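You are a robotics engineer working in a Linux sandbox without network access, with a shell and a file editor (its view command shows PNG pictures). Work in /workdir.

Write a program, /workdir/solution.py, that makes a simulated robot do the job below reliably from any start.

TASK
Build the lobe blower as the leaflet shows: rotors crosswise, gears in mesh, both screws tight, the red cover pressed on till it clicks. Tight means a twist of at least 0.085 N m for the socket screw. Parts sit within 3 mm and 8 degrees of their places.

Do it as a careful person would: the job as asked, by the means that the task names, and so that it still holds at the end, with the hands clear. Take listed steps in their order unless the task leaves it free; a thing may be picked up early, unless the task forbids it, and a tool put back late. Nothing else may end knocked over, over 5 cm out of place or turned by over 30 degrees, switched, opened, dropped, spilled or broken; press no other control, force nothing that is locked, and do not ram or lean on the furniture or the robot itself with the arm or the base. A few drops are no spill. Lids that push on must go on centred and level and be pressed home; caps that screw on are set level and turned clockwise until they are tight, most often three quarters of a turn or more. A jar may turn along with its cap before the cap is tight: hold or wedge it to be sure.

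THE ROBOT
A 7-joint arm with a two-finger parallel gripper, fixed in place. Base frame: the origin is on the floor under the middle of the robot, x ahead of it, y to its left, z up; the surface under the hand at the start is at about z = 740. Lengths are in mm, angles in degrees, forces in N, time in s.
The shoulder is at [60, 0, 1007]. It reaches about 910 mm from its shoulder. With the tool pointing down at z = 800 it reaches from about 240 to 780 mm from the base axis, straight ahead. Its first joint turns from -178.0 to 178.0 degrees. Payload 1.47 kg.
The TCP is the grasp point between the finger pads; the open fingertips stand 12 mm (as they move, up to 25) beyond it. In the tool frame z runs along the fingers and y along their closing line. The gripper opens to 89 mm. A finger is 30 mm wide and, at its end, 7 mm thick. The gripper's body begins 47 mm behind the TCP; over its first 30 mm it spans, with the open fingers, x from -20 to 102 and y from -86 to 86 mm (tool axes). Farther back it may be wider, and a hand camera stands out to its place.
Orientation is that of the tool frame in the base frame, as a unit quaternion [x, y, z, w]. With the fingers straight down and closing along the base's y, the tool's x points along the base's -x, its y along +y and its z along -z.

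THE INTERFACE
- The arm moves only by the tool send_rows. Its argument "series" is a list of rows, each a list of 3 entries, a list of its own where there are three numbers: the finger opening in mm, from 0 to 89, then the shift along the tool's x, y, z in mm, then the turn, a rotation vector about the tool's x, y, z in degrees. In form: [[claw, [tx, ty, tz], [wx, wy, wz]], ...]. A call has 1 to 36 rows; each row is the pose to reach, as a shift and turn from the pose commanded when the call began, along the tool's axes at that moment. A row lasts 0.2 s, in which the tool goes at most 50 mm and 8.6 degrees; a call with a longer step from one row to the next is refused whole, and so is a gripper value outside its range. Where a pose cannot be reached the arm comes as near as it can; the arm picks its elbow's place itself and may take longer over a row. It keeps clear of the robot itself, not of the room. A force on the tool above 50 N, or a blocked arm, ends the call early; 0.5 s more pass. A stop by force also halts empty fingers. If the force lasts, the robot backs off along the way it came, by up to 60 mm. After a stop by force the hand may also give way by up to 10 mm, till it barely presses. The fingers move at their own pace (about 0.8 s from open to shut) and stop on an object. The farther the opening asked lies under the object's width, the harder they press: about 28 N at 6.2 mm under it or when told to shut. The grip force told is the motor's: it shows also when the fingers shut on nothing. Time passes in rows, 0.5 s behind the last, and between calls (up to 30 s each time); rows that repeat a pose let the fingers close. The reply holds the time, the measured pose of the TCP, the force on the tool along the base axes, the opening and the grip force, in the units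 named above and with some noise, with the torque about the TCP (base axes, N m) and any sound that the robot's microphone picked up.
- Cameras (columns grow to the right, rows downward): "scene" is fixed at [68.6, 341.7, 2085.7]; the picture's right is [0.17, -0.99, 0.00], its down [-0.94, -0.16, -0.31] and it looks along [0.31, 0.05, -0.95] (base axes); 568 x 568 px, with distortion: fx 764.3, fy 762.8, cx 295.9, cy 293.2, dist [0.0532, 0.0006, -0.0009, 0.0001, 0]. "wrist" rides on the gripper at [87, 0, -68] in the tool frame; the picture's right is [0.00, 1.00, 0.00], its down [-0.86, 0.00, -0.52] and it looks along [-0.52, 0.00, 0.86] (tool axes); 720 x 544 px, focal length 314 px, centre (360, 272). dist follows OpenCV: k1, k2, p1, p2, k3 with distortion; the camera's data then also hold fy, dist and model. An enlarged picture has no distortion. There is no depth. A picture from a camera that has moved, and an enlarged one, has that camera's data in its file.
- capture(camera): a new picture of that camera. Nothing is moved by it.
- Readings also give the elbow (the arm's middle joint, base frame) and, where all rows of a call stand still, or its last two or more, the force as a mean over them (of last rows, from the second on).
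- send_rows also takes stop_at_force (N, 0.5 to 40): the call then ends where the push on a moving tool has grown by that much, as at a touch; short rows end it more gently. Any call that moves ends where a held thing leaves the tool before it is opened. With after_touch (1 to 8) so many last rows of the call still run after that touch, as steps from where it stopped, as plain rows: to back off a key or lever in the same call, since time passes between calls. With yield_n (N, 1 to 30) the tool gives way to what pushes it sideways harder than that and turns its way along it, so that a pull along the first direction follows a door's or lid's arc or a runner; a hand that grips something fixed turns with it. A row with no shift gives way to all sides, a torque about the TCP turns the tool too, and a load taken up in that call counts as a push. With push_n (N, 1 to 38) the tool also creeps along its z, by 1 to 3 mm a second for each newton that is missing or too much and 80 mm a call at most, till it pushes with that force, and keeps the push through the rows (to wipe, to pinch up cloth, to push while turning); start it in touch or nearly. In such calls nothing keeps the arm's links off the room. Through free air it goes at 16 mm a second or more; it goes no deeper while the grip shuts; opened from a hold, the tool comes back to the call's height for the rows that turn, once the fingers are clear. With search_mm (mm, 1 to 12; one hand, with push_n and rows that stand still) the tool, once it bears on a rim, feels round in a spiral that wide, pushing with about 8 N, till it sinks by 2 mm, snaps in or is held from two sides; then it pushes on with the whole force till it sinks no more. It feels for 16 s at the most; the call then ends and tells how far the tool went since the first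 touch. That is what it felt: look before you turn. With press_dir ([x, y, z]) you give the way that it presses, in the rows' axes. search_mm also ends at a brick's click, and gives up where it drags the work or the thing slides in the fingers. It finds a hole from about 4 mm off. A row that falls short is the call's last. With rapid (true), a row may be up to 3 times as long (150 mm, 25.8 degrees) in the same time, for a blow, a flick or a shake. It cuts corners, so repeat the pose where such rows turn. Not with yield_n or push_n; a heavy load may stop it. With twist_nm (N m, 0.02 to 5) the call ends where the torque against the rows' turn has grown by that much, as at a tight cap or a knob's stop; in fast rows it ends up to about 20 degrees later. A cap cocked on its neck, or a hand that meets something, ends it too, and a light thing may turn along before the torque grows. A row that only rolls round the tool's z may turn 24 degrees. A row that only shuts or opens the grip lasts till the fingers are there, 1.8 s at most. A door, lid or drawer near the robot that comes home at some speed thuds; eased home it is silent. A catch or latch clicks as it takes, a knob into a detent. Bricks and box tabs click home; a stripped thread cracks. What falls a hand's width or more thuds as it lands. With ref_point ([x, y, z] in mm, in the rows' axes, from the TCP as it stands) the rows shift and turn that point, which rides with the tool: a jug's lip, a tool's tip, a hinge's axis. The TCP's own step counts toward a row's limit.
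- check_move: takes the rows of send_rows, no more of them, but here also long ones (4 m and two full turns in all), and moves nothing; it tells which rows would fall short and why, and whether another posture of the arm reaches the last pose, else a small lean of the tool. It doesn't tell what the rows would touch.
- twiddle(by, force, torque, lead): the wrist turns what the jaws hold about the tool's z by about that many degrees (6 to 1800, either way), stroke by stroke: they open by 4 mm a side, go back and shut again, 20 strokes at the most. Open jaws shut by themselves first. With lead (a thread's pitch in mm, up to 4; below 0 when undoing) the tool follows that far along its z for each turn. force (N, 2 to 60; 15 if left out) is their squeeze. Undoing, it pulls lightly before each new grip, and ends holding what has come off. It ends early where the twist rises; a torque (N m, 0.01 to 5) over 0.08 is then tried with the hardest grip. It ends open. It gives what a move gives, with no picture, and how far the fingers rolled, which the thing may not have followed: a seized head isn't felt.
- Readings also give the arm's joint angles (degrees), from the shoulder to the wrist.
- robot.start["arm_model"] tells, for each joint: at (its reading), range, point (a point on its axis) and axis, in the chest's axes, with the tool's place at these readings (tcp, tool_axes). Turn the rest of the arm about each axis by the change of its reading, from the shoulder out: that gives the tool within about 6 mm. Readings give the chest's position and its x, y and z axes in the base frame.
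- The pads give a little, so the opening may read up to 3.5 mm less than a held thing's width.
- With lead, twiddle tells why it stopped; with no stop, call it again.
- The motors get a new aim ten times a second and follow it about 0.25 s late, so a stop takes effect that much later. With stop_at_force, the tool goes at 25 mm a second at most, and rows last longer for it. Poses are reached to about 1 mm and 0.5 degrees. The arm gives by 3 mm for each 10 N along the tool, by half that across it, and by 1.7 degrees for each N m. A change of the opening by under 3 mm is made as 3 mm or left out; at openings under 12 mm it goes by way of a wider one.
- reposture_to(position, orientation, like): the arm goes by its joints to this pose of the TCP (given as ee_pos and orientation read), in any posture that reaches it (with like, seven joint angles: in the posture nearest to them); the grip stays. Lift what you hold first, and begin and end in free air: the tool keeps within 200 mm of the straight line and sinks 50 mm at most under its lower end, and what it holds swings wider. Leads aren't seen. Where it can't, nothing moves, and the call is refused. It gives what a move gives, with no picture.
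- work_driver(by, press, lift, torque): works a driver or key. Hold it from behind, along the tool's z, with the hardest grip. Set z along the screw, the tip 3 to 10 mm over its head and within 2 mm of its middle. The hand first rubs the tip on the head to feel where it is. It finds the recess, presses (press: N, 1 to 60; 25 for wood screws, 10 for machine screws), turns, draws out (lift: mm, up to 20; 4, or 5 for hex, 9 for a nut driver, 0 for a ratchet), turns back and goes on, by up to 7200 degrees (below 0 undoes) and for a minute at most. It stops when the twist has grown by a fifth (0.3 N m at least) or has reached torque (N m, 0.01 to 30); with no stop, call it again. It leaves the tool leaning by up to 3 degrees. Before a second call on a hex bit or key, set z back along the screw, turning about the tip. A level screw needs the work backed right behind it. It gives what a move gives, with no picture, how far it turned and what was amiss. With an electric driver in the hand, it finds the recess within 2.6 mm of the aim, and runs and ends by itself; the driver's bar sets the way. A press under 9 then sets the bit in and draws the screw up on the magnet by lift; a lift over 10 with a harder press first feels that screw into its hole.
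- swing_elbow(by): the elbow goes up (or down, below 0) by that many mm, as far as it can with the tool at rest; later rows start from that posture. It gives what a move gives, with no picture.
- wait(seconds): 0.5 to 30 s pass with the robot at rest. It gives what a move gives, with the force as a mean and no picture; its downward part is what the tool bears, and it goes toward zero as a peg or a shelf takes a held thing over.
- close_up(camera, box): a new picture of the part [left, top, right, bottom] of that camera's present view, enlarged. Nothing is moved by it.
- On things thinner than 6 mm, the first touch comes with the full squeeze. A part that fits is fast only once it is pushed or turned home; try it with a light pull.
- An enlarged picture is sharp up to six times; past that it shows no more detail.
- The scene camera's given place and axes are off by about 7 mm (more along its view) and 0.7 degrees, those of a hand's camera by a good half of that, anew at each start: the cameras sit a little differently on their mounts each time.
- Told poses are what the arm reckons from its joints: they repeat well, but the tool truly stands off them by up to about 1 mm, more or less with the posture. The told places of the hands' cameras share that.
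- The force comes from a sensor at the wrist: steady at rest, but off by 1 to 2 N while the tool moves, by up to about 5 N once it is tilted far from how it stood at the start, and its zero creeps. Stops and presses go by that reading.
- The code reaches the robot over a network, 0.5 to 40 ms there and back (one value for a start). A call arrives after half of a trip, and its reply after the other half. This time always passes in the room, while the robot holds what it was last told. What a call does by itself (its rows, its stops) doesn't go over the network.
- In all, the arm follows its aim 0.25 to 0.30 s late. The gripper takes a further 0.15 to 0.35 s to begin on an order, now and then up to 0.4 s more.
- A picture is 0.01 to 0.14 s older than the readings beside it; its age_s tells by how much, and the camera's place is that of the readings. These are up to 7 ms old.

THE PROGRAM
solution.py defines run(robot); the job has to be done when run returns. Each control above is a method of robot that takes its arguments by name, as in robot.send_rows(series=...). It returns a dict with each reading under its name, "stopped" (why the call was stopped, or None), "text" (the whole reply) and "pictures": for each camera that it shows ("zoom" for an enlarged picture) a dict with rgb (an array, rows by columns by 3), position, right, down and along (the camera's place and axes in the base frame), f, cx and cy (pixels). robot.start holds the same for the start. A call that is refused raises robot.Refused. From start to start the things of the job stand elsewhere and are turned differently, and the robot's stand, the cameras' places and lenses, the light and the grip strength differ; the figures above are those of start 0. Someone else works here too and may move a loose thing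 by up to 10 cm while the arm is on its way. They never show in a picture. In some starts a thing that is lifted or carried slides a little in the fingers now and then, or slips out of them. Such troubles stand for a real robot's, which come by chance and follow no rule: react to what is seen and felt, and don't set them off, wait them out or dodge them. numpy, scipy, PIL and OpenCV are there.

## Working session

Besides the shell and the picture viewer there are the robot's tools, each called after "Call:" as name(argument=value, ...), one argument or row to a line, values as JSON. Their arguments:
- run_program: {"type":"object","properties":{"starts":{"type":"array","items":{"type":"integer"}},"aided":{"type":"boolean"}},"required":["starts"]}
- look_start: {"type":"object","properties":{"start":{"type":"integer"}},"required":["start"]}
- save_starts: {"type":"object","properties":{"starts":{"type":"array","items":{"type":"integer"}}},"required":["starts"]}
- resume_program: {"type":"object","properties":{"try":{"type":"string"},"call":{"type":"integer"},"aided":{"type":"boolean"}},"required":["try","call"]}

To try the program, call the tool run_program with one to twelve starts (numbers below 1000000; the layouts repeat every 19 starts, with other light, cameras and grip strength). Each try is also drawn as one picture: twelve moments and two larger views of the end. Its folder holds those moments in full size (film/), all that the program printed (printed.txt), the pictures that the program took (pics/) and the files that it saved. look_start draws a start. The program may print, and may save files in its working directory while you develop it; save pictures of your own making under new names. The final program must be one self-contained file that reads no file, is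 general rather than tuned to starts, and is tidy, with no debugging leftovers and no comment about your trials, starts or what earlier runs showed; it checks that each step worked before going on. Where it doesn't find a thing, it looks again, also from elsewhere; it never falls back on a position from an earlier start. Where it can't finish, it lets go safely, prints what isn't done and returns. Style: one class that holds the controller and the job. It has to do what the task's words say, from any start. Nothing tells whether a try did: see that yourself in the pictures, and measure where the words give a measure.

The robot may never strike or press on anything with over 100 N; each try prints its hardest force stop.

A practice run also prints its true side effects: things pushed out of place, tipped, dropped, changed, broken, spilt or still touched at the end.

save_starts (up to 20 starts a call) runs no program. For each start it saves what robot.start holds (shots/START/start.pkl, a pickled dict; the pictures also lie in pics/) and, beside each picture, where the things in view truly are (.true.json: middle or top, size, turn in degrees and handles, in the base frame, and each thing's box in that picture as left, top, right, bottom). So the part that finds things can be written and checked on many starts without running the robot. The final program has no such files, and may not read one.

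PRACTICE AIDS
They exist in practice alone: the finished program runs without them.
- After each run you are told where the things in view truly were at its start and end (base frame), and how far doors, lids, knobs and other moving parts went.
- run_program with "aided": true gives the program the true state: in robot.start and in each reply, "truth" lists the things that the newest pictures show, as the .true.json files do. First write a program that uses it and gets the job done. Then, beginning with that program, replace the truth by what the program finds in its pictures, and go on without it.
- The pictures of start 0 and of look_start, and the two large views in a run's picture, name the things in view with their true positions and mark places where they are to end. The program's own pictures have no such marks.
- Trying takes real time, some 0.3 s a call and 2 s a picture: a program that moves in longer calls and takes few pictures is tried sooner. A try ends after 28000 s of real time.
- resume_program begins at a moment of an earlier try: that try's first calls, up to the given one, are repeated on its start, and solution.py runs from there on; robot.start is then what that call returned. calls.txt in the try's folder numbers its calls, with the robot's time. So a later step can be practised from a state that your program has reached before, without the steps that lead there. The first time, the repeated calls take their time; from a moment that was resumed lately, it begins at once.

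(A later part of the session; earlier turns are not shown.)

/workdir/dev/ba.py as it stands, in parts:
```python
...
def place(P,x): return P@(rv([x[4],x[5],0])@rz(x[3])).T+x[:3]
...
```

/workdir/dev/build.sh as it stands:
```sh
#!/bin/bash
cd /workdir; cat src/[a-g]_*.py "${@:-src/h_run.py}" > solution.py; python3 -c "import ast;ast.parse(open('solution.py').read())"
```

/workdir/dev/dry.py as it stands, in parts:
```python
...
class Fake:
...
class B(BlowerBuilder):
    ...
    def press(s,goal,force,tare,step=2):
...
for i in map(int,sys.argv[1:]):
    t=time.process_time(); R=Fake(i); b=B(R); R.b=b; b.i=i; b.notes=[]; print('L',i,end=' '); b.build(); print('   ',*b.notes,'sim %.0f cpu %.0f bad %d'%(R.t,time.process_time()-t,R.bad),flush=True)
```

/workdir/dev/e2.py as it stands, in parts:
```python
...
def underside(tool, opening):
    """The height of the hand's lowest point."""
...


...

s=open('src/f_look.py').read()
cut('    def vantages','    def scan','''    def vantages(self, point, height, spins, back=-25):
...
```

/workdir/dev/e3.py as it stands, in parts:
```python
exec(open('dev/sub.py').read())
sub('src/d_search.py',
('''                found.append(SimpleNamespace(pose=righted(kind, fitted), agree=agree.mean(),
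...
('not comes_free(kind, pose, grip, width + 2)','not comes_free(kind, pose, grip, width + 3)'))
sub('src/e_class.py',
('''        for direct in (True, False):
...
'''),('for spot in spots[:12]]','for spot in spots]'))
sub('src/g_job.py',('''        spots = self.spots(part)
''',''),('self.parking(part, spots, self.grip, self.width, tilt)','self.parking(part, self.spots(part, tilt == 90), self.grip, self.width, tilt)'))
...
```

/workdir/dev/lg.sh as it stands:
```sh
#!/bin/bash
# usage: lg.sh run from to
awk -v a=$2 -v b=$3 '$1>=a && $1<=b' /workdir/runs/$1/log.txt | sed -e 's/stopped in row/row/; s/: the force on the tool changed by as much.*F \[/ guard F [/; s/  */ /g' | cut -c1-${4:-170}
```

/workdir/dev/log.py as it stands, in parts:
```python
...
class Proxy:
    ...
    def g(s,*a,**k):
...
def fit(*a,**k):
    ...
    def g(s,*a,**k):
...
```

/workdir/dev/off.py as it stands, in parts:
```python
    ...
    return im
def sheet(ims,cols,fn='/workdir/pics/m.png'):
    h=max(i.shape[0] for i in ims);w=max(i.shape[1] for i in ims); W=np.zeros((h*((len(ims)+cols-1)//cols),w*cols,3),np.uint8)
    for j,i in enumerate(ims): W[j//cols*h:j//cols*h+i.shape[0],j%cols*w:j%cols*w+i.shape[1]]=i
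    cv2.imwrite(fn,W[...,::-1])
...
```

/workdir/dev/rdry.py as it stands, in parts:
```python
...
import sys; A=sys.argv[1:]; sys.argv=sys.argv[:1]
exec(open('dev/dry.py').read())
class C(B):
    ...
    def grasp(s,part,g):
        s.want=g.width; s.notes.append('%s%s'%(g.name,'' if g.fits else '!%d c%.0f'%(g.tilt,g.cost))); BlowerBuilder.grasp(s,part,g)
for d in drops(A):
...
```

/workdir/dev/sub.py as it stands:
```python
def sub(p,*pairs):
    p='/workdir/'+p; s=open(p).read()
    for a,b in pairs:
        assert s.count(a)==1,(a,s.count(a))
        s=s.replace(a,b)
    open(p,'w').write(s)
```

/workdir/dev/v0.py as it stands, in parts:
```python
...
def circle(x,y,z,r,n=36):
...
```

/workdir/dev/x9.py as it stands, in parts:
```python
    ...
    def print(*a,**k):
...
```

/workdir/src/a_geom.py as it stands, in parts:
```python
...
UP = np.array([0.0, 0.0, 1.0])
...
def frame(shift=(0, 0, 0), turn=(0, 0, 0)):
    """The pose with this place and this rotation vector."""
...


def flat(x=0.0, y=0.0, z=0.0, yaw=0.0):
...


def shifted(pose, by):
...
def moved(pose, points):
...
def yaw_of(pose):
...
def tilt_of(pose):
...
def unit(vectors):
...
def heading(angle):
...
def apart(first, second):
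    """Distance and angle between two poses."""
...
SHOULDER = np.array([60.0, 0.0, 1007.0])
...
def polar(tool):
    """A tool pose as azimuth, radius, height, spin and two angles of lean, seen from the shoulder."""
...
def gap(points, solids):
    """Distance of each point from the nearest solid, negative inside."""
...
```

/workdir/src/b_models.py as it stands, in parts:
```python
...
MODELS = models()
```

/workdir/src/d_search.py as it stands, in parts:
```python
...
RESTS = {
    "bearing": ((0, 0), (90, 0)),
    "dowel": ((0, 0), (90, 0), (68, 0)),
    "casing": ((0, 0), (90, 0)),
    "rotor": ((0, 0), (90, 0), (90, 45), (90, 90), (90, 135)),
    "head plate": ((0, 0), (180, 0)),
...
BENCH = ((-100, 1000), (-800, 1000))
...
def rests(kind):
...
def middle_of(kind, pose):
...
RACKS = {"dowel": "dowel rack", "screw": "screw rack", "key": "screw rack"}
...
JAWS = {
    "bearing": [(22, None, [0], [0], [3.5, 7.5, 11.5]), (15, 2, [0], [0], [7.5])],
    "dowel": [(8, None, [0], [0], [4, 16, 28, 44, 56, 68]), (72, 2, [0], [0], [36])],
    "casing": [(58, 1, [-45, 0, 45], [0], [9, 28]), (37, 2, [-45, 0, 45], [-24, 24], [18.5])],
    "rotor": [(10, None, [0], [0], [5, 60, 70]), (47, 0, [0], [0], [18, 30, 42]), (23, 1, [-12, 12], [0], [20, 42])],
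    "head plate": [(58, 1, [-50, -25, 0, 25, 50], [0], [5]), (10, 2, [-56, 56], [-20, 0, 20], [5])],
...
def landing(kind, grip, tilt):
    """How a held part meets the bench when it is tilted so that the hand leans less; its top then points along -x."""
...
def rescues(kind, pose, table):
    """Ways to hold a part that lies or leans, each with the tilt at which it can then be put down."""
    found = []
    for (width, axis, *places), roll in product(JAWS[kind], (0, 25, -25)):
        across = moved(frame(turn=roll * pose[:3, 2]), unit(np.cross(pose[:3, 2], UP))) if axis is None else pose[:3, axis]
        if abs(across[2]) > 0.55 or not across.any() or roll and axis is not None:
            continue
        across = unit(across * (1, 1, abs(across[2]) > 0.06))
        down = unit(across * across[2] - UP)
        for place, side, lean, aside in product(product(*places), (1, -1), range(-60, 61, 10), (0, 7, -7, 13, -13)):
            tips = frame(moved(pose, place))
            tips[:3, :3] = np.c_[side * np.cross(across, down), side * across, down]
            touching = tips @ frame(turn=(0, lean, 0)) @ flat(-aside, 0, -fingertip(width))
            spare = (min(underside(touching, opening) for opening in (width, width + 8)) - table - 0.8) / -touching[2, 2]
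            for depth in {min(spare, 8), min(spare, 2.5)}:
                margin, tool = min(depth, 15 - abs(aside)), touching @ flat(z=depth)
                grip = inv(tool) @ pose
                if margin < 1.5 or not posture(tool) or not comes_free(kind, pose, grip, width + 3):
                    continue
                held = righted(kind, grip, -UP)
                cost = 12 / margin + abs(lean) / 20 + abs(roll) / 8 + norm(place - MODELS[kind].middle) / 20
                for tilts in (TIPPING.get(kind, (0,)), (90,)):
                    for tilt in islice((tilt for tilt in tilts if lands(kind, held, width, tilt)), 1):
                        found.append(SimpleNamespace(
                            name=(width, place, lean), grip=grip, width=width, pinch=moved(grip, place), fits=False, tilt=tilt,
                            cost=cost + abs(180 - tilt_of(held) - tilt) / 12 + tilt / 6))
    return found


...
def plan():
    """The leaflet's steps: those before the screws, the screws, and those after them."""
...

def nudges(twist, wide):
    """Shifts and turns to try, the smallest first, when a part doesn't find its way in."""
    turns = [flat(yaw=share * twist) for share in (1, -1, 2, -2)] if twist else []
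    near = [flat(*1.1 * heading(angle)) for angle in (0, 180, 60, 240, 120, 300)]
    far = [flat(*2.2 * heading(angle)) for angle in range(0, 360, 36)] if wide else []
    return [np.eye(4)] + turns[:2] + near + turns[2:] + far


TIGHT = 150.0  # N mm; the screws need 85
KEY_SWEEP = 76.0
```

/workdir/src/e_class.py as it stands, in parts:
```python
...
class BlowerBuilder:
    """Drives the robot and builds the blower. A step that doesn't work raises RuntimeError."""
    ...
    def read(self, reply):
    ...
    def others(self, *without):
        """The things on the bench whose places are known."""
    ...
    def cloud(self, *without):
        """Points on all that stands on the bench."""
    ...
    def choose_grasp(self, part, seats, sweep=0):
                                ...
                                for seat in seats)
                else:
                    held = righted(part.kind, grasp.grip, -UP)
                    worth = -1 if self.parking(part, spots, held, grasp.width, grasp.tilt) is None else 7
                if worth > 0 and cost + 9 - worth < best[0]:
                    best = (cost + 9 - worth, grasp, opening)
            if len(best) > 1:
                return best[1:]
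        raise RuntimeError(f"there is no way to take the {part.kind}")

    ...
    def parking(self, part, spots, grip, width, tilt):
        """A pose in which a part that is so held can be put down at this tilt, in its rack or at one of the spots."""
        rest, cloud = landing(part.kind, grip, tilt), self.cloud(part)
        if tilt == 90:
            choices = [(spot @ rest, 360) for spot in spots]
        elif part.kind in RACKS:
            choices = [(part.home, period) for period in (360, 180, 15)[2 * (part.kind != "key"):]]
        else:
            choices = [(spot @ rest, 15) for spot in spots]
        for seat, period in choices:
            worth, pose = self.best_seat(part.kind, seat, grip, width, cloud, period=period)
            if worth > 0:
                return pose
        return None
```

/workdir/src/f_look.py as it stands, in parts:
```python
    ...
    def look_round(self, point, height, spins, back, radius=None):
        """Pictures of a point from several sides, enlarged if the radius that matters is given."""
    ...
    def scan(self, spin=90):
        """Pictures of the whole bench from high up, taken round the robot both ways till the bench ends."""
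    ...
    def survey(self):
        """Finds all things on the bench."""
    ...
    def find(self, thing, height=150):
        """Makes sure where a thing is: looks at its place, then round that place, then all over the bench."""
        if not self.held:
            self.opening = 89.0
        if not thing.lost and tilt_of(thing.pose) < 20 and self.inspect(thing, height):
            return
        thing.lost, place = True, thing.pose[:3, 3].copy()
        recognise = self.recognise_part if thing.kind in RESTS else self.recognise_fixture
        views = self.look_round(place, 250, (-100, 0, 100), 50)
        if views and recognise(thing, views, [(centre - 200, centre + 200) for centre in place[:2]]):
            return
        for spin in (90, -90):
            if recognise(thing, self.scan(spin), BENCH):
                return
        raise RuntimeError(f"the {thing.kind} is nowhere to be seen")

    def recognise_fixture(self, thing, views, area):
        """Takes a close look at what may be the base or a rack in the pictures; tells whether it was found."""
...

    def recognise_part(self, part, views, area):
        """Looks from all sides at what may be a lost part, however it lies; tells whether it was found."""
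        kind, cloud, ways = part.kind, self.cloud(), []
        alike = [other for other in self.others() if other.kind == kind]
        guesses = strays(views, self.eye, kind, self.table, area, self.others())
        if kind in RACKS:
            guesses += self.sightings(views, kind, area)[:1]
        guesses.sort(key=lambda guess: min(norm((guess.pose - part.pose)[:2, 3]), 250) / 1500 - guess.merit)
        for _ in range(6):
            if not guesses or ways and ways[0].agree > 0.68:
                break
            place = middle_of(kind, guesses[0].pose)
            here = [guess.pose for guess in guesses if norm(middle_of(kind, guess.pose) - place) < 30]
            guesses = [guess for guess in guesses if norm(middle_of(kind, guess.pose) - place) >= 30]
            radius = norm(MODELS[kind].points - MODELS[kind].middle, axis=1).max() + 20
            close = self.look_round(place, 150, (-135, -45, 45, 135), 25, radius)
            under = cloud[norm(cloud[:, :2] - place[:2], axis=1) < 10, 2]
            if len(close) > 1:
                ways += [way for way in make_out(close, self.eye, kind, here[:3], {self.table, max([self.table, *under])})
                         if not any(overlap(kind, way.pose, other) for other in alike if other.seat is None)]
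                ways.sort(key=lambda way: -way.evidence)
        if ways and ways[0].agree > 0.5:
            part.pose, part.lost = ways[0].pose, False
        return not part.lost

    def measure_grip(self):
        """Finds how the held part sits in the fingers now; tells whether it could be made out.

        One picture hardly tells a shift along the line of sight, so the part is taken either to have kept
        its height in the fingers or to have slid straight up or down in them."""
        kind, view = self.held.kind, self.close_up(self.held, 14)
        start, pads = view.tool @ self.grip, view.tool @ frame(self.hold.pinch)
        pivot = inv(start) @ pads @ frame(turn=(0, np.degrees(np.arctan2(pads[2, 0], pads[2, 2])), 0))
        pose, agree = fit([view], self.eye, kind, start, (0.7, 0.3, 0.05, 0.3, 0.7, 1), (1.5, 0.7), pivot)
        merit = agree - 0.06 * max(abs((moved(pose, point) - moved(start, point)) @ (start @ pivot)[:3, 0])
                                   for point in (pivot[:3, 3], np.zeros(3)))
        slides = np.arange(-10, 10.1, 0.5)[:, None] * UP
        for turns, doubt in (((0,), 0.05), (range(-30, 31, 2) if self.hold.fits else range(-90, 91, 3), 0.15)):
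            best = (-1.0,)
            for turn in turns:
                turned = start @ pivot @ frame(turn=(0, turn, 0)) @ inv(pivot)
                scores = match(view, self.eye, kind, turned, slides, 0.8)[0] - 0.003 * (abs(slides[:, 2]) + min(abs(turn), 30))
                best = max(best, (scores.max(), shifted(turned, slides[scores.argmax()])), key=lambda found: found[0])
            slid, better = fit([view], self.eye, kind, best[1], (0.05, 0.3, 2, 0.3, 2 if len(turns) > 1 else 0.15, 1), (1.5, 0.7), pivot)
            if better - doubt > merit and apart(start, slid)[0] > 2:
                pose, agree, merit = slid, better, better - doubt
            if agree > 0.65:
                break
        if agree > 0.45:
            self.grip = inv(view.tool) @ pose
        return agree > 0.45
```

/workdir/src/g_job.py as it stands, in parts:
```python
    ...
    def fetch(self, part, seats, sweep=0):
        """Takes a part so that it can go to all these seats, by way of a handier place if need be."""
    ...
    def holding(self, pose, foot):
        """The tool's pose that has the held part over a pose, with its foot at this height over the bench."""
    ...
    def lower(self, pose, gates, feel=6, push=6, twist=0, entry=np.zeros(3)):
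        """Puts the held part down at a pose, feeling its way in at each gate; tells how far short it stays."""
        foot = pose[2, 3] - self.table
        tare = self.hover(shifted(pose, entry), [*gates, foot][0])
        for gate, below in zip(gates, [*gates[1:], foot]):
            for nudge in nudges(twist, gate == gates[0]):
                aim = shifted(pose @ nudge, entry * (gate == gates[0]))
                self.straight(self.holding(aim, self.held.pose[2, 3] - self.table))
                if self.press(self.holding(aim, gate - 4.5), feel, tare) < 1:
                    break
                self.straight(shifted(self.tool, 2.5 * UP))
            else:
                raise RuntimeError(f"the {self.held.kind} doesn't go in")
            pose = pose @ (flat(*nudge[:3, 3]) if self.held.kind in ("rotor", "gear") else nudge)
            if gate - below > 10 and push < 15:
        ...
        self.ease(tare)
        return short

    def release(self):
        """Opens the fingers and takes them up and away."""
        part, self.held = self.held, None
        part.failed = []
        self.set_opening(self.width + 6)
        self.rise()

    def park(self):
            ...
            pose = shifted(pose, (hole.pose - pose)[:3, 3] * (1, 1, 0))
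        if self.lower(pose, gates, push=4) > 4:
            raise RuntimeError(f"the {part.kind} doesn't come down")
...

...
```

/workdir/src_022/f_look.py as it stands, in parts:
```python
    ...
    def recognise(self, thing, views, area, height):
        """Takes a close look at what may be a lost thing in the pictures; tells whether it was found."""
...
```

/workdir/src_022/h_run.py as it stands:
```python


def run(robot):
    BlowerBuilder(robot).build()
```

```bash
cd /workdir; cat > /tmp/e.py <<'E'
exec(open('/workdir/dev/sub.py').read())
sub('src/d_search.py',
('''    for (width, axis, *places), roll in product(JAWS[kind], (0, 25, -25)):
        across = moved(frame(turn=roll * pose[:3, 2]), unit(np.cross(pose[:3, 2], UP))) if axis is None else pose[:3, axis]
        if abs(across[2]) > 0.55 or not across.any() or roll and axis is not None:
            continue
''','''    level = pose[:3, 0] if abs(pose[2, 2]) > 0.98 else unit(np.cross(pose[:3, 2], UP))
    for (width, axis, *places), roll in product(JAWS[kind], range(-75, 76, 25)):
        across = moved(frame(turn=roll * pose[:3, 2]), level) if axis is None else pose[:3, axis]
        if abs(across[2]) > 0.55 or roll and axis is not None:
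            continue
'''),
('''cost = 12 / margin + abs(lean) / 20 + abs(roll) / 8 + norm''','''cost = 12 / margin + abs(lean) / 20 + abs(roll) / 25 + 5 * abs(across[2]) + norm'''),
('''def nudges(twist, wide):
    """Shifts and turns to try, the smallest first, when a part doesn't find its way in."""
    turns = [flat(yaw=share * twist) for share in (1, -1, 2, -2)] if twist else []
    near = [flat(*1.1 * heading(angle)) for angle in (0, 180, 60, 240, 120, 300)]
    far = [flat(*2.2 * heading(angle)) for angle in range(0, 360, 36)] if wide else []
    return [np.eye(4)] + turns[:2] + near + turns[2:] + far
''','''def nudges(twist, wide):
    """Shifts and turns to try, the smallest first, when a part doesn't find its way in."""
    turns = [flat(yaw=share * twist) for share in (1, -1, 2, -2)] if twist else []
    near = [flat(*1.1 * heading(angle)) for angle in (0, 180, 60, 240, 120, 300)]
    far = [flat(*2.2 * heading(angle)) for angle in range(0, 360, 36)] if wide else []
    return [np.eye(4)] + turns[:2] + near + turns[2:] + far


def swings(across):
    """Like nudges, for a pin that may have swung about the line across it on which the fingers close."""
    ways = [(1.2 * along + 0.6 * side, side) for along in range(-6, 7) for side in (0, 1, -1)]
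    return [flat(*along * np.cross(UP, across) + side * across)
            for along, side in sorted(ways, key=lambda way: np.hypot(way[0], 5 * way[1]))]
'''))
sub('src/e_class.py',
('''        rest, cloud = landing(part.kind, grip, tilt), self.cloud(part)
''','''        rest, cloud = landing(part.kind, grip, tilt), self.cloud(part)
        rest = shifted(rest, np.clip(0.6 - underside(rest @ inv(grip), width - 8), 0, 6) * UP * (tilt > 0))
'''),
('''        raise RuntimeError(f"there is no way to take the {part.kind}")''','''        part.lost = True
        raise RuntimeError(f"there is no way to take the {part.kind}")'''))
sub('src/f_look.py',
('''            if not guesses or ways and ways[0].agree > 0.68:''','''            if not guesses or ways and ways[0].agree > 0.6 and ways[0].evidence > 4.5:'''),
('''        if ways and ways[0].agree > 0.5:''','''        if ways and ways[0].agree > 0.5 and ways[0].evidence > enough:'''),
('''    def recognise_part(self, part, views, area):''','''    def recognise_part(self, part, views, area, enough):'''),
('''        recognise = self.recognise_part if thing.kind in RESTS else self.recognise_fixture
        views = self.look_round(place, 250, (-100, 0, 100), 50)
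        if views and recognise(thing, views, [(centre - 200, centre + 200) for centre in place[:2]]):
            return
        for spin in (90, -90):
            if recognise(thing, self.scan(spin), BENCH):
                return
''','''        for spin, enough in ((None, 3), (90, 3), (-90, 1.5)):
            views = self.scan(spin) if spin else self.look_round(place, 250, (-100, 0, 100), 50)
            area = BENCH if spin else [(centre - 200, centre + 200) for centre in place[:2]]
            if views and (self.recognise_part(thing, views, area, enough) if thing.kind in RESTS
                          else self.recognise_fixture(thing, views, area)):
                return
'''),
('''        pose, agree = fit([view], self.eye, kind, start, (0.7, 0.3, 0.05, 0.3, 0.7, 1), (1.5, 0.7), pivot)
''','''        spread = (0.7, 0.3, 0.05, 0.3, 0.7, 1) if self.hold.fits else (0.1, 0.3, 0.05, 0.2, 0.03, 0.2)
        pose, agree = fit([view], self.eye, kind, start, spread, (1.5, 0.7), pivot)
'''),
('''            best = (-1.0,)
            for turn in turns:
                turned = start @ pivot''','''            if agree > (0.65 * (len(turns) > 1) if self.hold.fits else 0.5) > 0:
                break
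            best = (-1.0,)
            for turn in turns:
                turned = start @ pivot'''),
('''            if agree > 0.65:
                break
        if agree > 0.45:''','''        if agree > 0.45:'''))
E
python3 /tmp/e.py; grep -n "def measure_grip" -A32 src/f_look.py
```

```text
211:    def measure_grip(self):
212-        """Finds how the held part sits in the fingers now; tells whether it could be made out.
213-
214-        One picture hardly tells a shift along the line of sight, so the part is taken either to have kept
215-        its height in the fingers or to have slid straight up or down in them."""
216-        kind, view = self.held.kind, self.close_up(self.held, 14)
217-        start, pads = view.tool @ self.grip, view.tool @ frame(self.hold.pinch)
218-        pivot = inv(start) @ pads @ frame(turn=(0, np.degrees(np.arctan2(pads[2, 0], pads[2, 2])), 0))
219-        spread = (0.7, 0.3, 0.05, 0.3, 0.7, 1) if self.hold.fits else (0.1, 0.3, 0.05, 0.2, 0.03, 0.2)
220-        pose, agree = fit([view], self.eye, kind, start, spread, (1.5, 0.7), pivot)
221-        merit = agree - 0.06 * max(abs((moved(pose, point) - moved(start, point)) @ (start @ pivot)[:3, 0])
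222-                                   for point in (pivot[:3, 3], np.zeros(3)))
223-        slides = np.arange(-10, 10.1, 0.5)[:, None] * UP
224-        for turns, doubt in (((0,), 0.05), (range(-30, 31, 2) if self.hold.fits else range(-90, 91, 3), 0.15)):
225-            if agree > (0.65 * (len(turns) > 1) if self.hold.fits else 0.5) > 0:
226-                break
227-            best = (-1.0,)
228-            for turn in turns:
229-                turned = start @ pivot @ frame(turn=(0, turn, 0)) @ inv(pivot)
230-                scores = match(view, self.eye, kind, turned, slides, 0.8)[0] - 0.003 * (abs(slides[:, 2]) + min(abs(turn), 30))
231-                best = max(best, (scores.max(), shifted(turned, slides[scores.argmax()])), key=lambda found: found[0])
232-            slid, better = fit([view], self.eye, kind, best[1], (0.05, 0.3, 2, 0.3, 2 if len(turns) > 1 else 0.15, 1), (1.5, 0.7), pivot)
233-            if better - doubt > merit and apart(start, slid)[0] > 2:
234-                pose, agree, merit = slid, better, better - doubt
235-        if agree > 0.45:
236-            self.grip = inv(view.tool) @ pose
237-        return agree > 0.45
```

```bash
cd /workdir; cat > /tmp/e.py <<'E'
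exec(open('/workdir/dev/sub.py').read())
sub('src/f_look.py',
('''        for turns, doubt in (((0,), 0.05), (range(-30, 31, 2) if self.hold.fits else range(-90, 91, 3), 0.15)):
            if agree > (0.65 * (len(turns) > 1) if self.hold.fits else 0.5) > 0:
                break
''','''        for turns, doubt, enough in ((((0,), 0.05, 1), (range(-30, 31, 2), 0.15, 0.65)) if self.hold.fits
                                     else (((0,), 0.05, 0.5), (range(-90, 91, 3), 0.15, 0.5))):
            if agree > enough:
                break
'''))
sub('src/g_job.py',
('''            for nudge in nudges(twist, gate == gates[0]):
''','''            for nudge in nudges(twist, gate == gates[0]) if self.hold.fits else swings(unit(self.grip[1, :3] * (1, 1, 0))):
'''),
('''if self.press(self.holding(aim, gate - 4.5), feel, tare) < 1:''','''if self.press(self.holding(aim, gate - 4.5), feel, tare, min(feel / 2, 2)) < 1:'''),
('''self.lower(pose, gates, push=4) > 4''','''self.lower(pose, gates, 6 if self.hold.fits else 2.5, 4) > 4'''))
E
python3 /tmp/e.py
cat > dev/sdry.py <<'E'
"""synthetic dry run of rescues: python3 dev/sdry.py seed n kind[:restindex]..."""
import sys; A=sys.argv[1:]; sys.argv=sys.argv[:1]
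exec(open('dev/dry.py').read())
class C(B):
    def find(s,p,h=0):
        t=tilt_of(p.pose)
        if not getattr(p,'put',0): pass
        elif t<65: m=middle_of(p.kind,p.pose); p.pose=flat(*m[:2],s.table,yaw_of(p.pose))
        else:
            r=rests(p.kind)[1]; p.pose=flat(*middle_of(p.kind,p.pose)[:2],s.table,np.degrees(np.arctan2(p.pose[1,2],p.pose[0,2]))+90)@r
        p.lost=False; p.put=0
    def park(s):
        p=s.held; BlowerBuilder.park(s); p.put=1; s.notes.append('park(t%.0f l%.0f)'%(tilt_of(p.pose),180-tilt_of(p.pose@inv(s.grip))))
    def grasp(s,part,g):
        s.want=g.width; s.notes.append('%s%s'%(str(g.name).replace(' ',''),'' if g.fits else '!%d c%.0f'%(g.tilt,g.cost))); BlowerBuilder.grasp(s,part,g)
def case(k,ri,seed):
    rng=np.random.default_rng(seed); i=int(rng.integers(19)); R=Fake(i); b=C(R); R.b=b; b.i=i; b.notes=[]; b.survey()
    order=[s for g in plan() for s in g]; first=[n for n,s in enumerate(order) if s.kind==k] or [10]
    first=int(rng.choice(first))
    for s in order[:first]:
        p=min((t for t in b.things if t.kind==s.kind and t.seat is None),key=lambda t:apart(t.pose,b.base.pose)[0]); p.seat=s.seat; p.pose=b.base.pose@s.seat
    part=next(t for t in b.things if t.kind==k and t.seat is None); cloud=b.cloud(part)
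    for _ in range(500):
        c=part.pose[:2,3]+(b.base.pose[:2,3]-part.pose[:2,3])*rng.uniform(0,.6)+rng.normal(0,45,2); pose=flat(*c,b.table,rng.uniform(0,360))@rests(k)[ri]
        if gap(moved(inv(pose),cloud),MODELS[k].solids).min()>1.5 and min(gap(moved(inv(t.pose)@pose,MODELS[k].points),MODELS[t.kind].solids).min() for t in b.others(part))>0.3: break
    part.pose=pose
    seat=b.base.pose@order[first].drop if k!='key' else part.home
    return R,b,part,seat
if A:
  seed,n=int(A[0]),int(A[1])
  for a in A[2:]:
    k,*ri=a.split(':')
    for ri in map(int,ri) if ri else [j for j,r in enumerate(RESTS[k]) if r[0] in(0,88,90,180) and not(k in RACKS and r[0]==0 and k!='dowel')]:
        ok=0; steps=[]; t=time.process_time(); fails=[]
        for j in range(n):
            R,b,part,seat=case(k,ri,seed+j); r0=polar(part.pose)[1]
            try: b.fetch(part,[seat]); ok+=1; steps.append(len(b.notes)//2)
            except RuntimeError as e: fails.append('   FAIL seed %d L%d r %.0f %s %s'%(seed+j,b.i,r0,str(e)[:30],' '.join(b.notes[:4])))
        print(k,RESTS[k][ri],'ok %d/%d'%(ok,n),'parks',steps,'cpu %.0f'%((time.process_time()-t)/n),flush=True)
        for f in fails[:4]: print(f[:170],flush=True)
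E
(timeout 560 python3 dev/sdry.py 0 10 key screw > /tmp/a.txt 2>&1 &  timeout 560 python3 dev/sdry.py 0 10 dowel bearing gear > /tmp/b.txt 2>&1; wait); cat /tmp/a.txt /tmp/b.txt
```

```text
key (88, 0) ok 9/10 parks [1, 1, 1, 1, 1, 1, 1, 2, 1] cpu 2
   FAIL seed 4 L13 r 858 there is no way to take the ke 
key (180, 0) ok 10/10 parks [2, 2, 2, 2, 2, 2, 2, 2, 2, 2] cpu 14
screw (88, 0) ok 10/10 parks [1, 1, 1, 1, 2, 1, 2, 2, 1, 2] cpu 4
screw (180, 0) ok 10/10 parks [2, 2, 2, 2, 2, 2, 2, 2, 2, 2] cpu 11
dowel (0, 0) ok 10/10 parks [0, 0, 0, 0, 0, 0, 0, 0, 0, 0] cpu 0
dowel (90, 0) ok 10/10 parks [1, 1, 1, 1, 1, 1, 1, 1, 1, 1] cpu 2
bearing (0, 0) ok 10/10 parks [0, 0, 0, 0, 0, 0, 0, 0, 0, 1] cpu 1
bearing (90, 0) ok 10/10 parks [1, 1, 1, 1, 1, 1, 1, 1, 1, 2] cpu 3
gear (0, 0) ok 10/10 parks [0, 0, 0, 0, 0, 0, 0, 0, 0, 0] cpu 0
gear (90, 0) ok 10/10 parks [1, 1, 1, 1, 1, 1, 1, 1, 1, 1] cpu 3
gear (180, 0) ok 10/10 parks [2, 2, 2, 2, 2, 2, 2, 2, 2, 2] cpu 6
```

```bash
cd /workdir; (timeout 570 python3 dev/sdry.py 100 30 key:1 screw:1 dowel:1 bearing:1 > /tmp/a.txt 2>&1 &  timeout 570 python3 dev/sdry.py 0 8 rotor casing cover "head plate" > /tmp/b.txt 2>&1; wait); cat /tmp/a.txt /tmp/b.txt
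```

```text
key (88, 0) ok 29/30 parks [1, 1, 1, 1, 2, 1, 1, 1, 1, 1, 2, 1, 1, 1, 2, 1, 1, 1, 1, 1, 1, 1, 2, 2, 1, 1, 2, 1, 1] cpu 2
   FAIL seed 104 L13 r 875 there is no way to take the ke 
screw (88, 0) ok 25/30 parks [1, 2, 2, 1, 1, 1, 2, 2, 1, 1, 2, 1, 2, 1, 2, 2, 1, 2, 1, 2, 2, 1, 2, 1, 2] cpu 4
   FAIL seed 100 L14 r 719 there is no way to take the sc 
   FAIL seed 102 L8 r 663 the screw couldn't be taken (6,(0,0,46),50)!0 c12 park(t90 l52) (6,(0,0,46),50)!0 c12 park(t90 l52)
   FAIL seed 104 L13 r 812 there is no way to take the sc 
   FAIL seed 115 L11 r 557 there is no way to take the sc 
dowel (90, 0) ok 30/30 parks [1, 1, 1, 2, 2, 1, 1, 1, 2, 1, 1, 1, 1, 1, 1, 1, 1, 1, 1, 1, 1, 1, 1, 1, 1, 1, 1, 1, 1, 1] cpu 2
bearing (90, 0) ok 30/30 parks [1, 1, 1, 1, 1, 1, 1, 1, 1, 1, 1, 1, 1, 1, 1, 1, 1, 1, 1, 1, 1, 1, 1, 1, 1, 1, 1, 1, 1, 1] cpu 3
rotor (0, 0) ok 8/8 parks [0, 0, 0, 0, 0, 0, 0, 0] cpu 0
rotor (90, 0) ok 8/8 parks [1, 1, 1, 1, 1, 2, 1, 1] cpu 5
rotor (90, 45) ok 8/8 parks [1, 1, 1, 1, 1, 1, 1, 1] cpu 4
rotor (90, 90) ok 8/8 parks [1, 1, 1, 1, 1, 1, 1, 1] cpu 7
rotor (90, 135) ok 8/8 parks [1, 1, 1, 1, 1, 1, 1, 1] cpu 4
casing (0, 0) ok 8/8 parks [0, 0, 0, 0, 0, 0, 0, 0] cpu 0
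casing (90, 0) ok 8/8 parks [1, 1, 1, 1, 1, 1, 1, 1] cpu 8
cover (0, 0) ok 8/8 parks [0, 0, 0, 0, 1, 0, 0, 0] cpu 0
cover (90, 0) ok 8/8 parks [1, 1, 1, 1, 1, 1, 1, 1] cpu 6
cover (180, 0) ok 8/8 parks [2, 2, 2, 2, 2, 2, 2, 2] cpu 11
head plate (0, 0) ok 8/8 parks [0, 0, 0, 0, 0, 0, 0, 0] cpu 0
head plate (180, 0) ok 8/8 parks [2, 1, 1, 1, 1, 1, 2, 1] cpu 6
```

```bash
cd /workdir; python3 - <<'E'
exec(open('/workdir/dev/sub.py').read())
sub('src/g_job.py',('''        part, self.held = self.held, None
        part.failed = []
''','''        self.held = None
'''))
E
cat > dev/sv.py <<'E'
import sys; Q=sys.argv[1:]; sys.argv=sys.argv[:1]
exec(open('dev/sdry.py').read())
ims=[]
for q in Q:
    k,ri,seed=q.split(':'); R,b,part,seat=case(k,int(ri),int(seed)); im=np.full((400,400,3),255,np.uint8); c=middle_of(k,part.pose)
    P=lambda p:(200-(p[...,1]-c[1])*1.3,200-(p[...,0]-c[0])*1.3)
    for t in b.things:
        pts=moved(t.pose,MODELS[t.kind].points); pts=pts[np.argsort(pts[:,2])]
        for p in pts:
            u,v=P(p); h=min((p[2]-740)/100,1); cv2.circle(im,(int(u),int(v)),1,(0,0,255) if t is part else (int(200*(1-h)),int(200*(1-h)),int(100*(1-h))),-1)
    u,v=P(c-60*unit((c-SHOULDER)*(1,1,0))); cv2.line(im,(200,200),(int(u),int(v)),(0,200,0),1)
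    cv2.putText(im,q+' r%.0f'%polar(part.pose)[1],(5,15),0,.5,(0,0,0)); ims.append(im)
cv2.imwrite('pics/m.png',np.hstack(ims)); print('ok')
E
python3 dev/sv.py screw:1:100 screw:1:104 screw:1:115 key:1:104
```

```text
ok
```

View /workdir/pics/m.png

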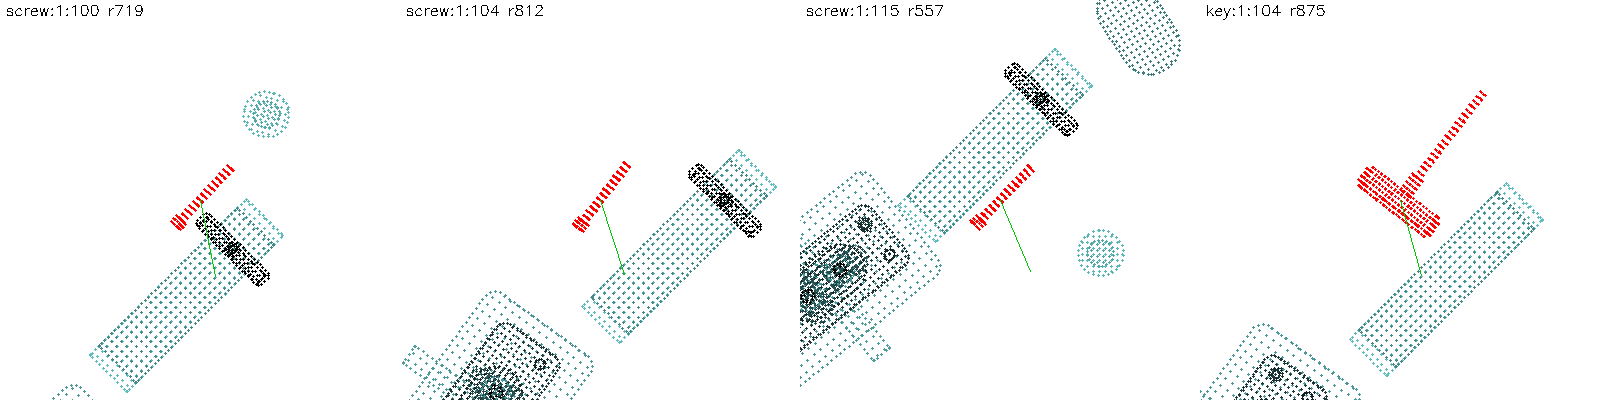

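```bash
cd /workdir; python3 dev/dry.py 3 2>&1 | tail -3; dev/build.sh dev/log.py
```

```text
L 3 The blower is built.
    bea bea dow dow cas rot rot7 hea scr scr7 key28 park bea bea gea gea cov sim 920 cpu 15 bad 0
```

Call:
run_program(
  starts=[31,32,33,34],
  aided=true,
)

```text
start 31: the program ran to its end; ended at 1601 s after 1165 calls; force stops 1, the hardest at 50 N; side effects: none; picture: runs/025_start31/film.png
truly, at the start (base frame, mm): blower base plate middle [461.0, 329.0, 752.0], turned 41.0 degrees; rotor casing middle [465.0, 590.0, 758.0], turned -42.0 degrees; head plate middle [627.0, 385.0, 749.0], turned -22.0 degrees; sealed bearing middle [313.0, 463.0, 747.0], turned -131.0 degrees; sealed bearing middle [575.0, 491.0, 747.0], turned 47.0 degrees; dowel pin middle [410.0, 537.0, 781.0], turned -45.0 degrees; lobe rotor middle [377.0, 417.0, 785.0], turned 141.0 degrees; timing gear middle [604.0, 209.0, 748.0], turned 131.0 degrees; sealed bearing middle [171.0, 563.0, 747.0], turned -86.0 degrees; sealed bearing middle [262.0, 538.0, 747.0], turned -39.0 degrees; dowel pin middle [438.0, 509.0, 781.0], turned -45.0 degrees; lobe rotor middle [324.0, 785.0, 785.0], turned -162.0 degrees; timing gear middle [478.0, 169.0, 748.0], turned -20.0 degrees; socket screw middle [739.0, 223.0, 775.0], turned -45.0 degrees; socket screw middle [767.0, 194.0, 775.0], turned -45.0 degrees; gear cover middle [649.0, 52.0, 759.0], turned -124.0 degrees
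truly, at the end (base frame, mm): blower base plate middle [461.0, 329.0, 752.0], turned 41.0 degrees; rotor casing middle [461.0, 329.0, 783.0], turned 41.0 degrees; head plate middle [461.0, 329.0, 811.0], turned -138.0 degrees; dowel pin middle [510.0, 353.0, 786.0], turned -64.0 degrees; socket screw middle [491.0, 375.0, 787.0], turned -38.0 degrees; gear cover middle [461.0, 329.0, 831.0], turned -138.0 degrees; leaflet middle [779.0, 545.0, 873.0], turned -40.0 degrees; hex key middle [813.0, 148.0, 802.0], turned 44.0 degrees
The blower is built.

start 32: the program ran to its end; ended at 1261 s after 970 calls; force stops 0; side effects: none; picture: runs/025_start32/film.png
truly, at the start (base frame, mm): blower base plate middle [653.0, 334.0, 752.0], turned -36.0 degrees; rotor casing middle [303.0, 354.0, 758.0], turned -76.0 degrees; head plate middle [434.0, 192.0, 749.0], turned -20.0 degrees; sealed bearing middle [509.0, 382.0, 747.0], turned -129.0 degrees; sealed bearing middle [247.0, 550.0, 747.0], turned 154.0 degrees; dowel pin middle [410.0, 537.0, 781.0], turned -45.0 degrees; lobe rotor middle [163.0, 590.0, 785.0], turned 97.0 degrees; timing gear middle [583.0, 162.0, 748.0], turned -116.0 degrees; sealed bearing middle [369.0, 417.0, 747.0], turned 170.0 degrees; sealed bearing middle [222.0, 458.0, 747.0], turned -43.0 degrees; dowel pin middle [438.0, 509.0, 781.0], turned -45.0 degrees; lobe rotor middle [336.0, 514.0, 785.0], turned -17.0 degrees; timing gear middle [591.0, 76.0, 748.0], turned -12.0 degrees; socket screw middle [739.0, 223.0, 775.0], turned -45.0 degrees; socket screw middle [767.0, 194.0, 775.0], turned -45.0 degrees; gear cover middle [833.0, 11.0, 759.0], turned -7.0 degrees
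truly, at the end (base frame, mm): blower base plate middle [625.0, 320.0, 752.0], turned -36.0 degrees; rotor casing middle [625.0, 320.0, 783.0], turned 144.0 degrees; head plate middle [624.0, 320.0, 811.0], turned 144.0 degrees; sealed bearing middle [247.0, 550.0, 747.0], turned 154.0 degrees; lobe rotor middle [638.0, 311.0, 798.0], turned 56.0 degrees; timing gear middle [583.0, 162.0, 748.0], turned -116.0 degrees; sealed bearing middle [222.0, 458.0, 747.0], turned -43.0 degrees; dowel pin middle [590.0, 363.0, 786.0], turned -96.0 degrees; lobe rotor middle [612.0, 329.0, 798.0], turned -36.0 degrees; timing gear middle [591.0, 76.0, 748.0], turned -12.0 degrees; socket screw middle [579.0, 365.0, 814.0], turned -3.0 degrees; socket screw middle [767.0, 194.0, 775.0], turned -45.0 degrees; gear cover middle [833.0, 11.0, 759.0], turned -7.0 degrees; leaflet middle [749.0, 546.0, 873.0], turned -43.0 degrees; hex key middle [813.0, 149.0, 802.0], turned 45.0 degrees
Giving up, as the fingers missed the screw. Not done: fit a screw, fit a screw, tighten a screw, tighten a scr

start 33: the program ran to its end; ended at 1557 s after 1162 calls; force stops 0; side effects: none; picture: runs/025_start33/film.png
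truly, at the start (base frame, mm): blower base plate middle [514.0, 217.0, 752.0], turned -137.0 degrees; rotor casing middle [132.0, 476.0, 758.0], turned -140.0 degrees; head plate middle [307.0, 198.0, 749.0], turned 165.0 degrees; sealed bearing middle [374.0, 373.0, 747.0], turned 157.0 degrees; sealed bearing middle [370.0, 263.0, 747.0], turned 59.0 degrees; dowel pin middle [304.0, 502.0, 781.0], turned -45.0 degrees; lobe rotor middle [250.0, 436.0, 785.0], turned -56.0 degrees; timing gear middle [811.0, 87.0, 748.0], turned -15.0 degrees; sealed bearing middle [111.0, 661.0, 747.0], turned -106.0 degrees; sealed bearing middle [345.0, 298.0, 747.0], turned 122.0 degrees; dowel pin middle [332.0, 474.0, 781.0], turned -45.0 degrees; lobe rotor middle [90.0, 545.0, 785.0], turned -162.0 degrees; timing gear middle [797.0, -86.0, 748.0], turned -42.0 degrees; socket screw middle [633.0, 187.0, 775.0], turned -45.0 degrees; socket screw middle [661.0, 159.0, 775.0], turned -45.0 degrees; gear cover middle [564.0, 28.0, 759.0], turned -102.0 degrees
truly, at the end (base frame, mm): blower base plate middle [514.0, 218.0, 752.0], turned -137.0 degrees; rotor casing middle [514.0, 218.0, 783.0], turned 43.0 degrees; head plate middle [514.0, 218.0, 811.0], turned -137.0 degrees; dowel pin middle [465.0, 193.0, 786.0], turned -77.0 degrees; dowel pin middle [563.0, 243.0, 786.0], turned -106.0 degrees; socket screw middle [542.0, 265.0, 787.0], turned 13.0 degrees; socket screw middle [486.0, 170.0, 787.0], turned -134.0 degrees; gear cover middle [514.0, 218.0, 831.0], turned -137.0 degrees; hex key middle [707.0, 113.0, 802.0], turned 45.0 degrees; leaflet middle [539.0, 558.0, 873.0], turned -43.0 degrees
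The blower is built.

start 34: the program ran to its end; ended at 2136 s after 1672 calls; force stops 0; side effects: none; picture: runs/025_start34/film.png
truly, at the start (base frame, mm): blower base plate middle [456.0, -102.0, 752.0], turned 67.0 degrees; rotor casing middle [287.0, -115.0, 758.0], turned 113.0 degrees; head plate middle [428.0, -270.0, 749.0], turned -159.0 degrees; sealed bearing middle [340.0, 43.0, 747.0], turned 179.0 degrees; sealed bearing middle [470.0, 285.0, 747.0], turned 75.0 degrees; dowel pin middle [520.0, 90.0, 781.0], turned -90.0 degrees; lobe rotor middle [345.0, 243.0, 785.0], turned -153.0 degrees; timing gear middle [332.0, -473.0, 748.0], turned 115.0 degrees; sealed bearing middle [284.0, 56.0, 747.0], turned -3.0 degrees; sealed bearing middle [560.0, 369.0, 747.0], turned 79.0 degrees; dowel pin middle [520.0, 50.0, 781.0], turned -90.0 degrees; lobe rotor middle [597.0, -121.0, 785.0], turned -38.0 degrees; timing gear middle [302.0, -242.0, 748.0], turned 68.0 degrees; socket screw middle [530.0, -365.0, 775.0], turned -90.0 degrees; socket screw middle [530.0, -405.0, 775.0], turned -90.0 degrees; gear cover middle [413.0, -465.0, 759.0], turned 3.0 degrees
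truly, at the end (base frame, mm): blower base plate middle [456.0, -102.0, 752.0], turned 66.0 degrees; rotor casing middle [456.0, -102.0, 783.0], turned -114.0 degrees; head plate middle [456.0, -102.0, 811.0], turned -114.0 degrees; dowel pin middle [491.0, -60.0, 786.0], turned -113.0 degrees; dowel pin middle [421.0, -145.0, 786.0], turned -159.0 degrees; socket screw middle [463.0, -47.0, 787.0], turned 0.0 degrees; gear cover middle [456.0, -102.0, 831.0], turned -114.0 degrees; leaflet middle [762.0, -214.0, 873.0], turned -83.0 degrees; hex key middle [532.0, -470.0, 802.0], turned 1.0 degrees
The blower is built.
```

```bash
cd /workdir; for s in 31 32 33 34; do echo "== $s"; grep -e PRINT -e END -e 'force' runs/025_start$s/log.txt | grep -v 'changed by as much' | sed 's/  */ /g' | cut -c1-170; done
```

```text
== 31
 916 1295.9 STOP send_rows stopped in row 3: the force on the tool passed its limit at 50 N (the readings are from after the stop); the c F [1.4, -1.7, 0.2]
 1161 1596.0 PRINT The blower is built.
 1165 1600.8 END cpu 68 pics 101
== 32
 540 691.1 PRINT Trying again, as the head plate slipped out of the fingers.
 574 767.0 PRINT Trying again, as the head plate slipped out of the fingers.
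 778 1034.5 PRINT Trying again, as the screw doesn't go in.
 864 1124.8 PRINT Trying again, as the screw doesn't go home.
 913 1184.5 PRINT Trying again, as the fingers missed the screw.
 940 1219.7 PRINT Trying again, as the fingers missed the screw.
 950 1232.5 PRINT Trying again, as the fingers missed the screw.
 958 1244.2 PRINT Trying again, as the fingers missed the screw.
 966 1255.8 PRINT Giving up, as the fingers missed the screw. Not done: fit a screw, fit a screw, tighten a screw, tighten a screw, put the key back, fit a bearing, fit a
 970 1261.3 END cpu 106 pics 84
== 33
 1158 1552.4 PRINT The blower is built.
 1162 1557.3 END cpu 70 pics 106
== 34
 387 508.7 PRINT Trying again, as the casing doesn't go home.
 626 777.4 PRINT Trying again, as the rotor doesn't go in.
 695 851.5 PRINT Trying again, as the rotor doesn't go in.
 772 934.1 PRINT Trying again, as the rotor doesn't go in.
 1668 2131.8 PRINT The blower is built.
 1672 2136.3 END cpu 78 pics 120
```

```bash
cd /workdir; dev/lg.sh 025_start32 520 915 150 | awk '/press z/{n++; if(n>4 && last) next; last=1; print; next}{n=0; last=0; print}'
```

```text
 524 669.0 press z 12.2 short 0.9 F [1.4 0.6 9.6]/7 op 9.9 
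 530 675.7 standing rotor -0.4 pic 48 [0.69, 0.69] TRUE d=[-0.3 -0.2 0.7] dyaw=1.9 tilt=0/0.0 z=[ 13. 104.] 
 530 675.7 > install head plate
 530 675.7 choose_grasp head plate (58, 0, 180, 0) op 74 fits True tilt 0 pinch [ 0. 0. -6.] r 421 
 533 678.7 spot head plate True pic 49 [0.99] [433.94 191.93 739.95 160.21 0.01] TRUE d=[0.1 0.1 0. ] dyaw=-0.2 tilt=0/0.0 z=[ 0. 18.] 
 540 691.1 STOP send_rows row 6: the held thing left the tool; the commanded pose is now the measured one F [-0.4, -0.5, -0.2]
 540 691.1 RAISE read RuntimeError('the head plate slipped out of the fingers')
 540 691.1 PRINT Trying again, as the head plate slipped out of the fingers.
 540 691.1 > back_off 
 543 695.6 > install head plate
 543 695.6 > find head plate
 564 732.6 make_out 4 pic 56 [435. 193. 750.] 0:15.3(0.91) 0:15.3(0.91) 1:15.1(0.90)
 564 732.6 recognise_part head plate True [436.41 192.41 740.06 163.83 0.12] TRUE d=[-0.4 0.6 -0.1] dyaw=0.2 tilt=0/0.1 z=[ 0. 18.] cpu 26
 564 732.6 choose_grasp head plate (58, 0, 0, 0) op 74 fits True tilt 0 pinch [ 0. 0. -6.] r 423 
 567 753.7 spot head plate True pic 57 [0.6, 0.6, 0.92] [436.41 192.19 739.74 163.87 0.12] TRUE d=[-0.4 0.8 0.3] dyaw=0.1 tilt=0/0.1 z=[ 0. 18.] 
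 574 767.0 STOP send_rows row 4: the held thing left the tool; the commanded pose is now the measured one F [-0.6, 0.0, -0.4]
 574 767.0 RAISE read RuntimeError('the head plate slipped out of the fingers')
 574 767.0 PRINT Trying again, as the head plate slipped out of the fingers.
 574 767.0 > back_off 
 577 770.8 > install head plate
 577 770.8 > find head plate
 591 803.9 make_out 4 pic 64 [435. 193. 750.] 1:15.8(0.93) 0:15.5(0.92) 0:15.5(0.92)
 591 803.9 recognise_part head plate True [435.43 192.91 740.24 160.06 0.57] TRUE d=[-0.5 0. -0.2] dyaw=-0.1 tilt=0/0.6 z=[ 0. 18.] cpu 28
 591 803.9 choose_grasp head plate (58, 0, 0, 7) op 74 fits True tilt 0 pinch [ 0. 0. -6.] r 422 
 593 818.5 spot head plate True pic 65 [0.63, 0.64, 0.98] [435.03 192.72 739.87 160.1 0.56] TRUE d=[-0.1 0.2 0.1] dyaw=-0.1 tilt=0/0.6 z=[ 0. 18.] 
 601 832.1 measure_grip True pic 66 [0.81, 0.82] [ 0.2 -0.1 0. ] [-0.7 -0.1 0. ] op 58.0 TRUE d=[ 0.6 0.6 -0.3] dyaw=0.1 tilt=0/0.1 z=[106. 125.] 
 604 839.0 spot base True pic 67 [1.0] [625.58 320.37 739.76 -35.87 0.02] TRUE d=[-0.6 -0.4 -0.3] dyaw=-0.1 tilt=0/0.0 z=[ 0. 25.] 
 608 842.4 measure_grip True pic 68 [0.84, 0.84] [ 0. -0. 0.] [-0.1 0. 0.1] op 58.0 TRUE d=[-0.3 -0.2 1.1] dyaw=-0.4 tilt=0/0.0 z=[113. 132.] 
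 616 850.7 press z 99.8 short 0.3 F [ 0.3 -0.1 0. ]/6 op 58.0 
 624 860.0 press z 81.0 short 0.5 F [0.5 0.2 6.1]/6 op 58.0 
 627 863.2 press z 81.3 short 4.8 F [-0.4 0.3 7.5]/6 op 58.0 
 633 870.3 press z 80.1 short 3.6 F [-0.8 0.2 7.5]/6 op 58.0 
 674 918.6 standing head plate -0.9 pic 69 [0.51, 0.52] TRUE d=[-1.6 -0.4 0.2] dyaw=0.9 tilt=0/0.0 z=[62. 80.] 
 674 918.6 > install screw
 674 918.6 choose_grasp screw (10, 0, 210, -7) op 26 fits True tilt 0 pinch [ 0. 0. -6.] r 715 
 677 922.0 spot screw True pic 70 [0.88] [738.96 222.56 744.87 134.67 0.48] TRUE d=[-0.2 0.5 -0.4] dyaw=0.0 tilt=0/0.5 z=[ 5. 66.] 
 685 932.4 measure_grip True pic 71 [0.83, 0.84] [-0.3 0.3 -0. ] [-0.4 -0.2 -0. ] op 9.9 TRUE d=[ 0.4 -0. 0.8] dyaw=0.0 tilt=0/0.6 z=[105. 166.] 
 687 935.8 spot base True pic 72 [1.0] [625.24 319.65 739.65 -35.95 0.02] TRUE d=[-0.2 0.3 -0.1] dyaw=-0.1 tilt=0/0.0 z=[ 0. 25.] 
 690 939.8 measure_grip True pic 73 [0.63, 0.65, 0.74] [ 0.1 -0.4 0. ] [0.2 0.3 0.1] op 9.9 TRUE d=[ 0.7 -0.1 -0.6] dyaw=0.0 tilt=2/0.4 z=[ 80. 141.] 
 698 948.6 press z 71.9 short 4.4 F [-0.5 -0.6 8.6]/6 op 9.9 
 703 953.8 press z 71.8 short 4.3 F [ 0.2 -0.3 6.9]/6 op 9.9 
 708 959.0 press z 71.7 short 4.2 F [0.1 0.3 7.5]/6 op 9.9 
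 713 965.0 press z 71.9 short 4.4 F [-0.3 -0.6 8.6]/6 op 9.9 
 778 1034.5 RAISE lower RuntimeError("the screw doesn't go in")
 778 1034.5 PRINT Trying again, as the screw doesn't go in.
 778 1034.5 > back_off 
 780 1037.2 > install screw
 782 1038.7 spot base True pic 74 [0.98] [625.33 319.81 739.76 -35.95 0.02] TRUE d=[-0.3 0.2 -0.3] dyaw=-0.1 tilt=0/0.0 z=[ 0. 25.] 
 785 1042.4 measure_grip True pic 75 [0.68, 0.67] [ 1.2 -0.2 0.2] [ 0.2 1.1 -0. ] op 9.9 TRUE d=[1.3 3. 0. ] dyaw=0.0 tilt=8/1.0 z=[ 80. 142.] 
 793 1050.5 press z 71.8 short 4.3 F [-0.1 -0.6 6.3]/6 op 9.9 
 798 1055.8 press z 71.7 short 4.2 F [-0.3 -0.5 7.6]/6 op 9.9 
 803 1061.0 press z 71.8 short 4.3 F [ 0. -0.3 6.7]/6 op 9.9 
 808 1066.2 press z 71.7 short 4.2 F [ 0. -0.3 6.1]/6 op 9.9 
 859 1119.5 STOP send_rows row 3 guard F [-0.4, 0.0, -0.4]
 862 1122.9 press z 65.8 short 45.0 F [-1.5 -3. 8.7]/7 op 9.9 
 864 1124.8 RAISE install RuntimeError("the screw doesn't go home")
 864 1124.8 PRINT Trying again, as the screw doesn't go home.
 864 1124.8 > back_off 
 866 1127.6 > install screw
 868 1129.1 spot base True pic 76 [0.95] [625.28 319.75 739.93 -35.95 0.02] TRUE d=[-0.3 0.3 -0.4] dyaw=-0.1 tilt=0/0.0 z=[ 0. 25.] 
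 871 1133.0 measure_grip True pic 77 [0.6, 0.56, 0.64] [0.4 0.1 0.1] [-0.3 0.4 0.1] op 9.9 TRUE d=[ 4.5 11.2 4. ] dyaw=0.0 tilt=29/0.9 z=[ 86. 146.] 
 880 1142.8 press z 67.1 short -0.4 F [-0.5 -0.3 -0.1]/6 op 9.9 
 881 1143.9 STOP send_rows row 3 guard F [-1.0, 0.1, 0.1]
 903 1168.7 press z 19.5 short -1.5 F [-0.6 -0.7 3.1]/7 op 9.6 
 908 1174.3 > run_down screw
 913 1184.5 RAISE run_down RuntimeError('the fingers missed the screw')
 913 1184.5 PRINT Trying again, as the fingers missed the screw.
 913 1184.5 > back_off 
```

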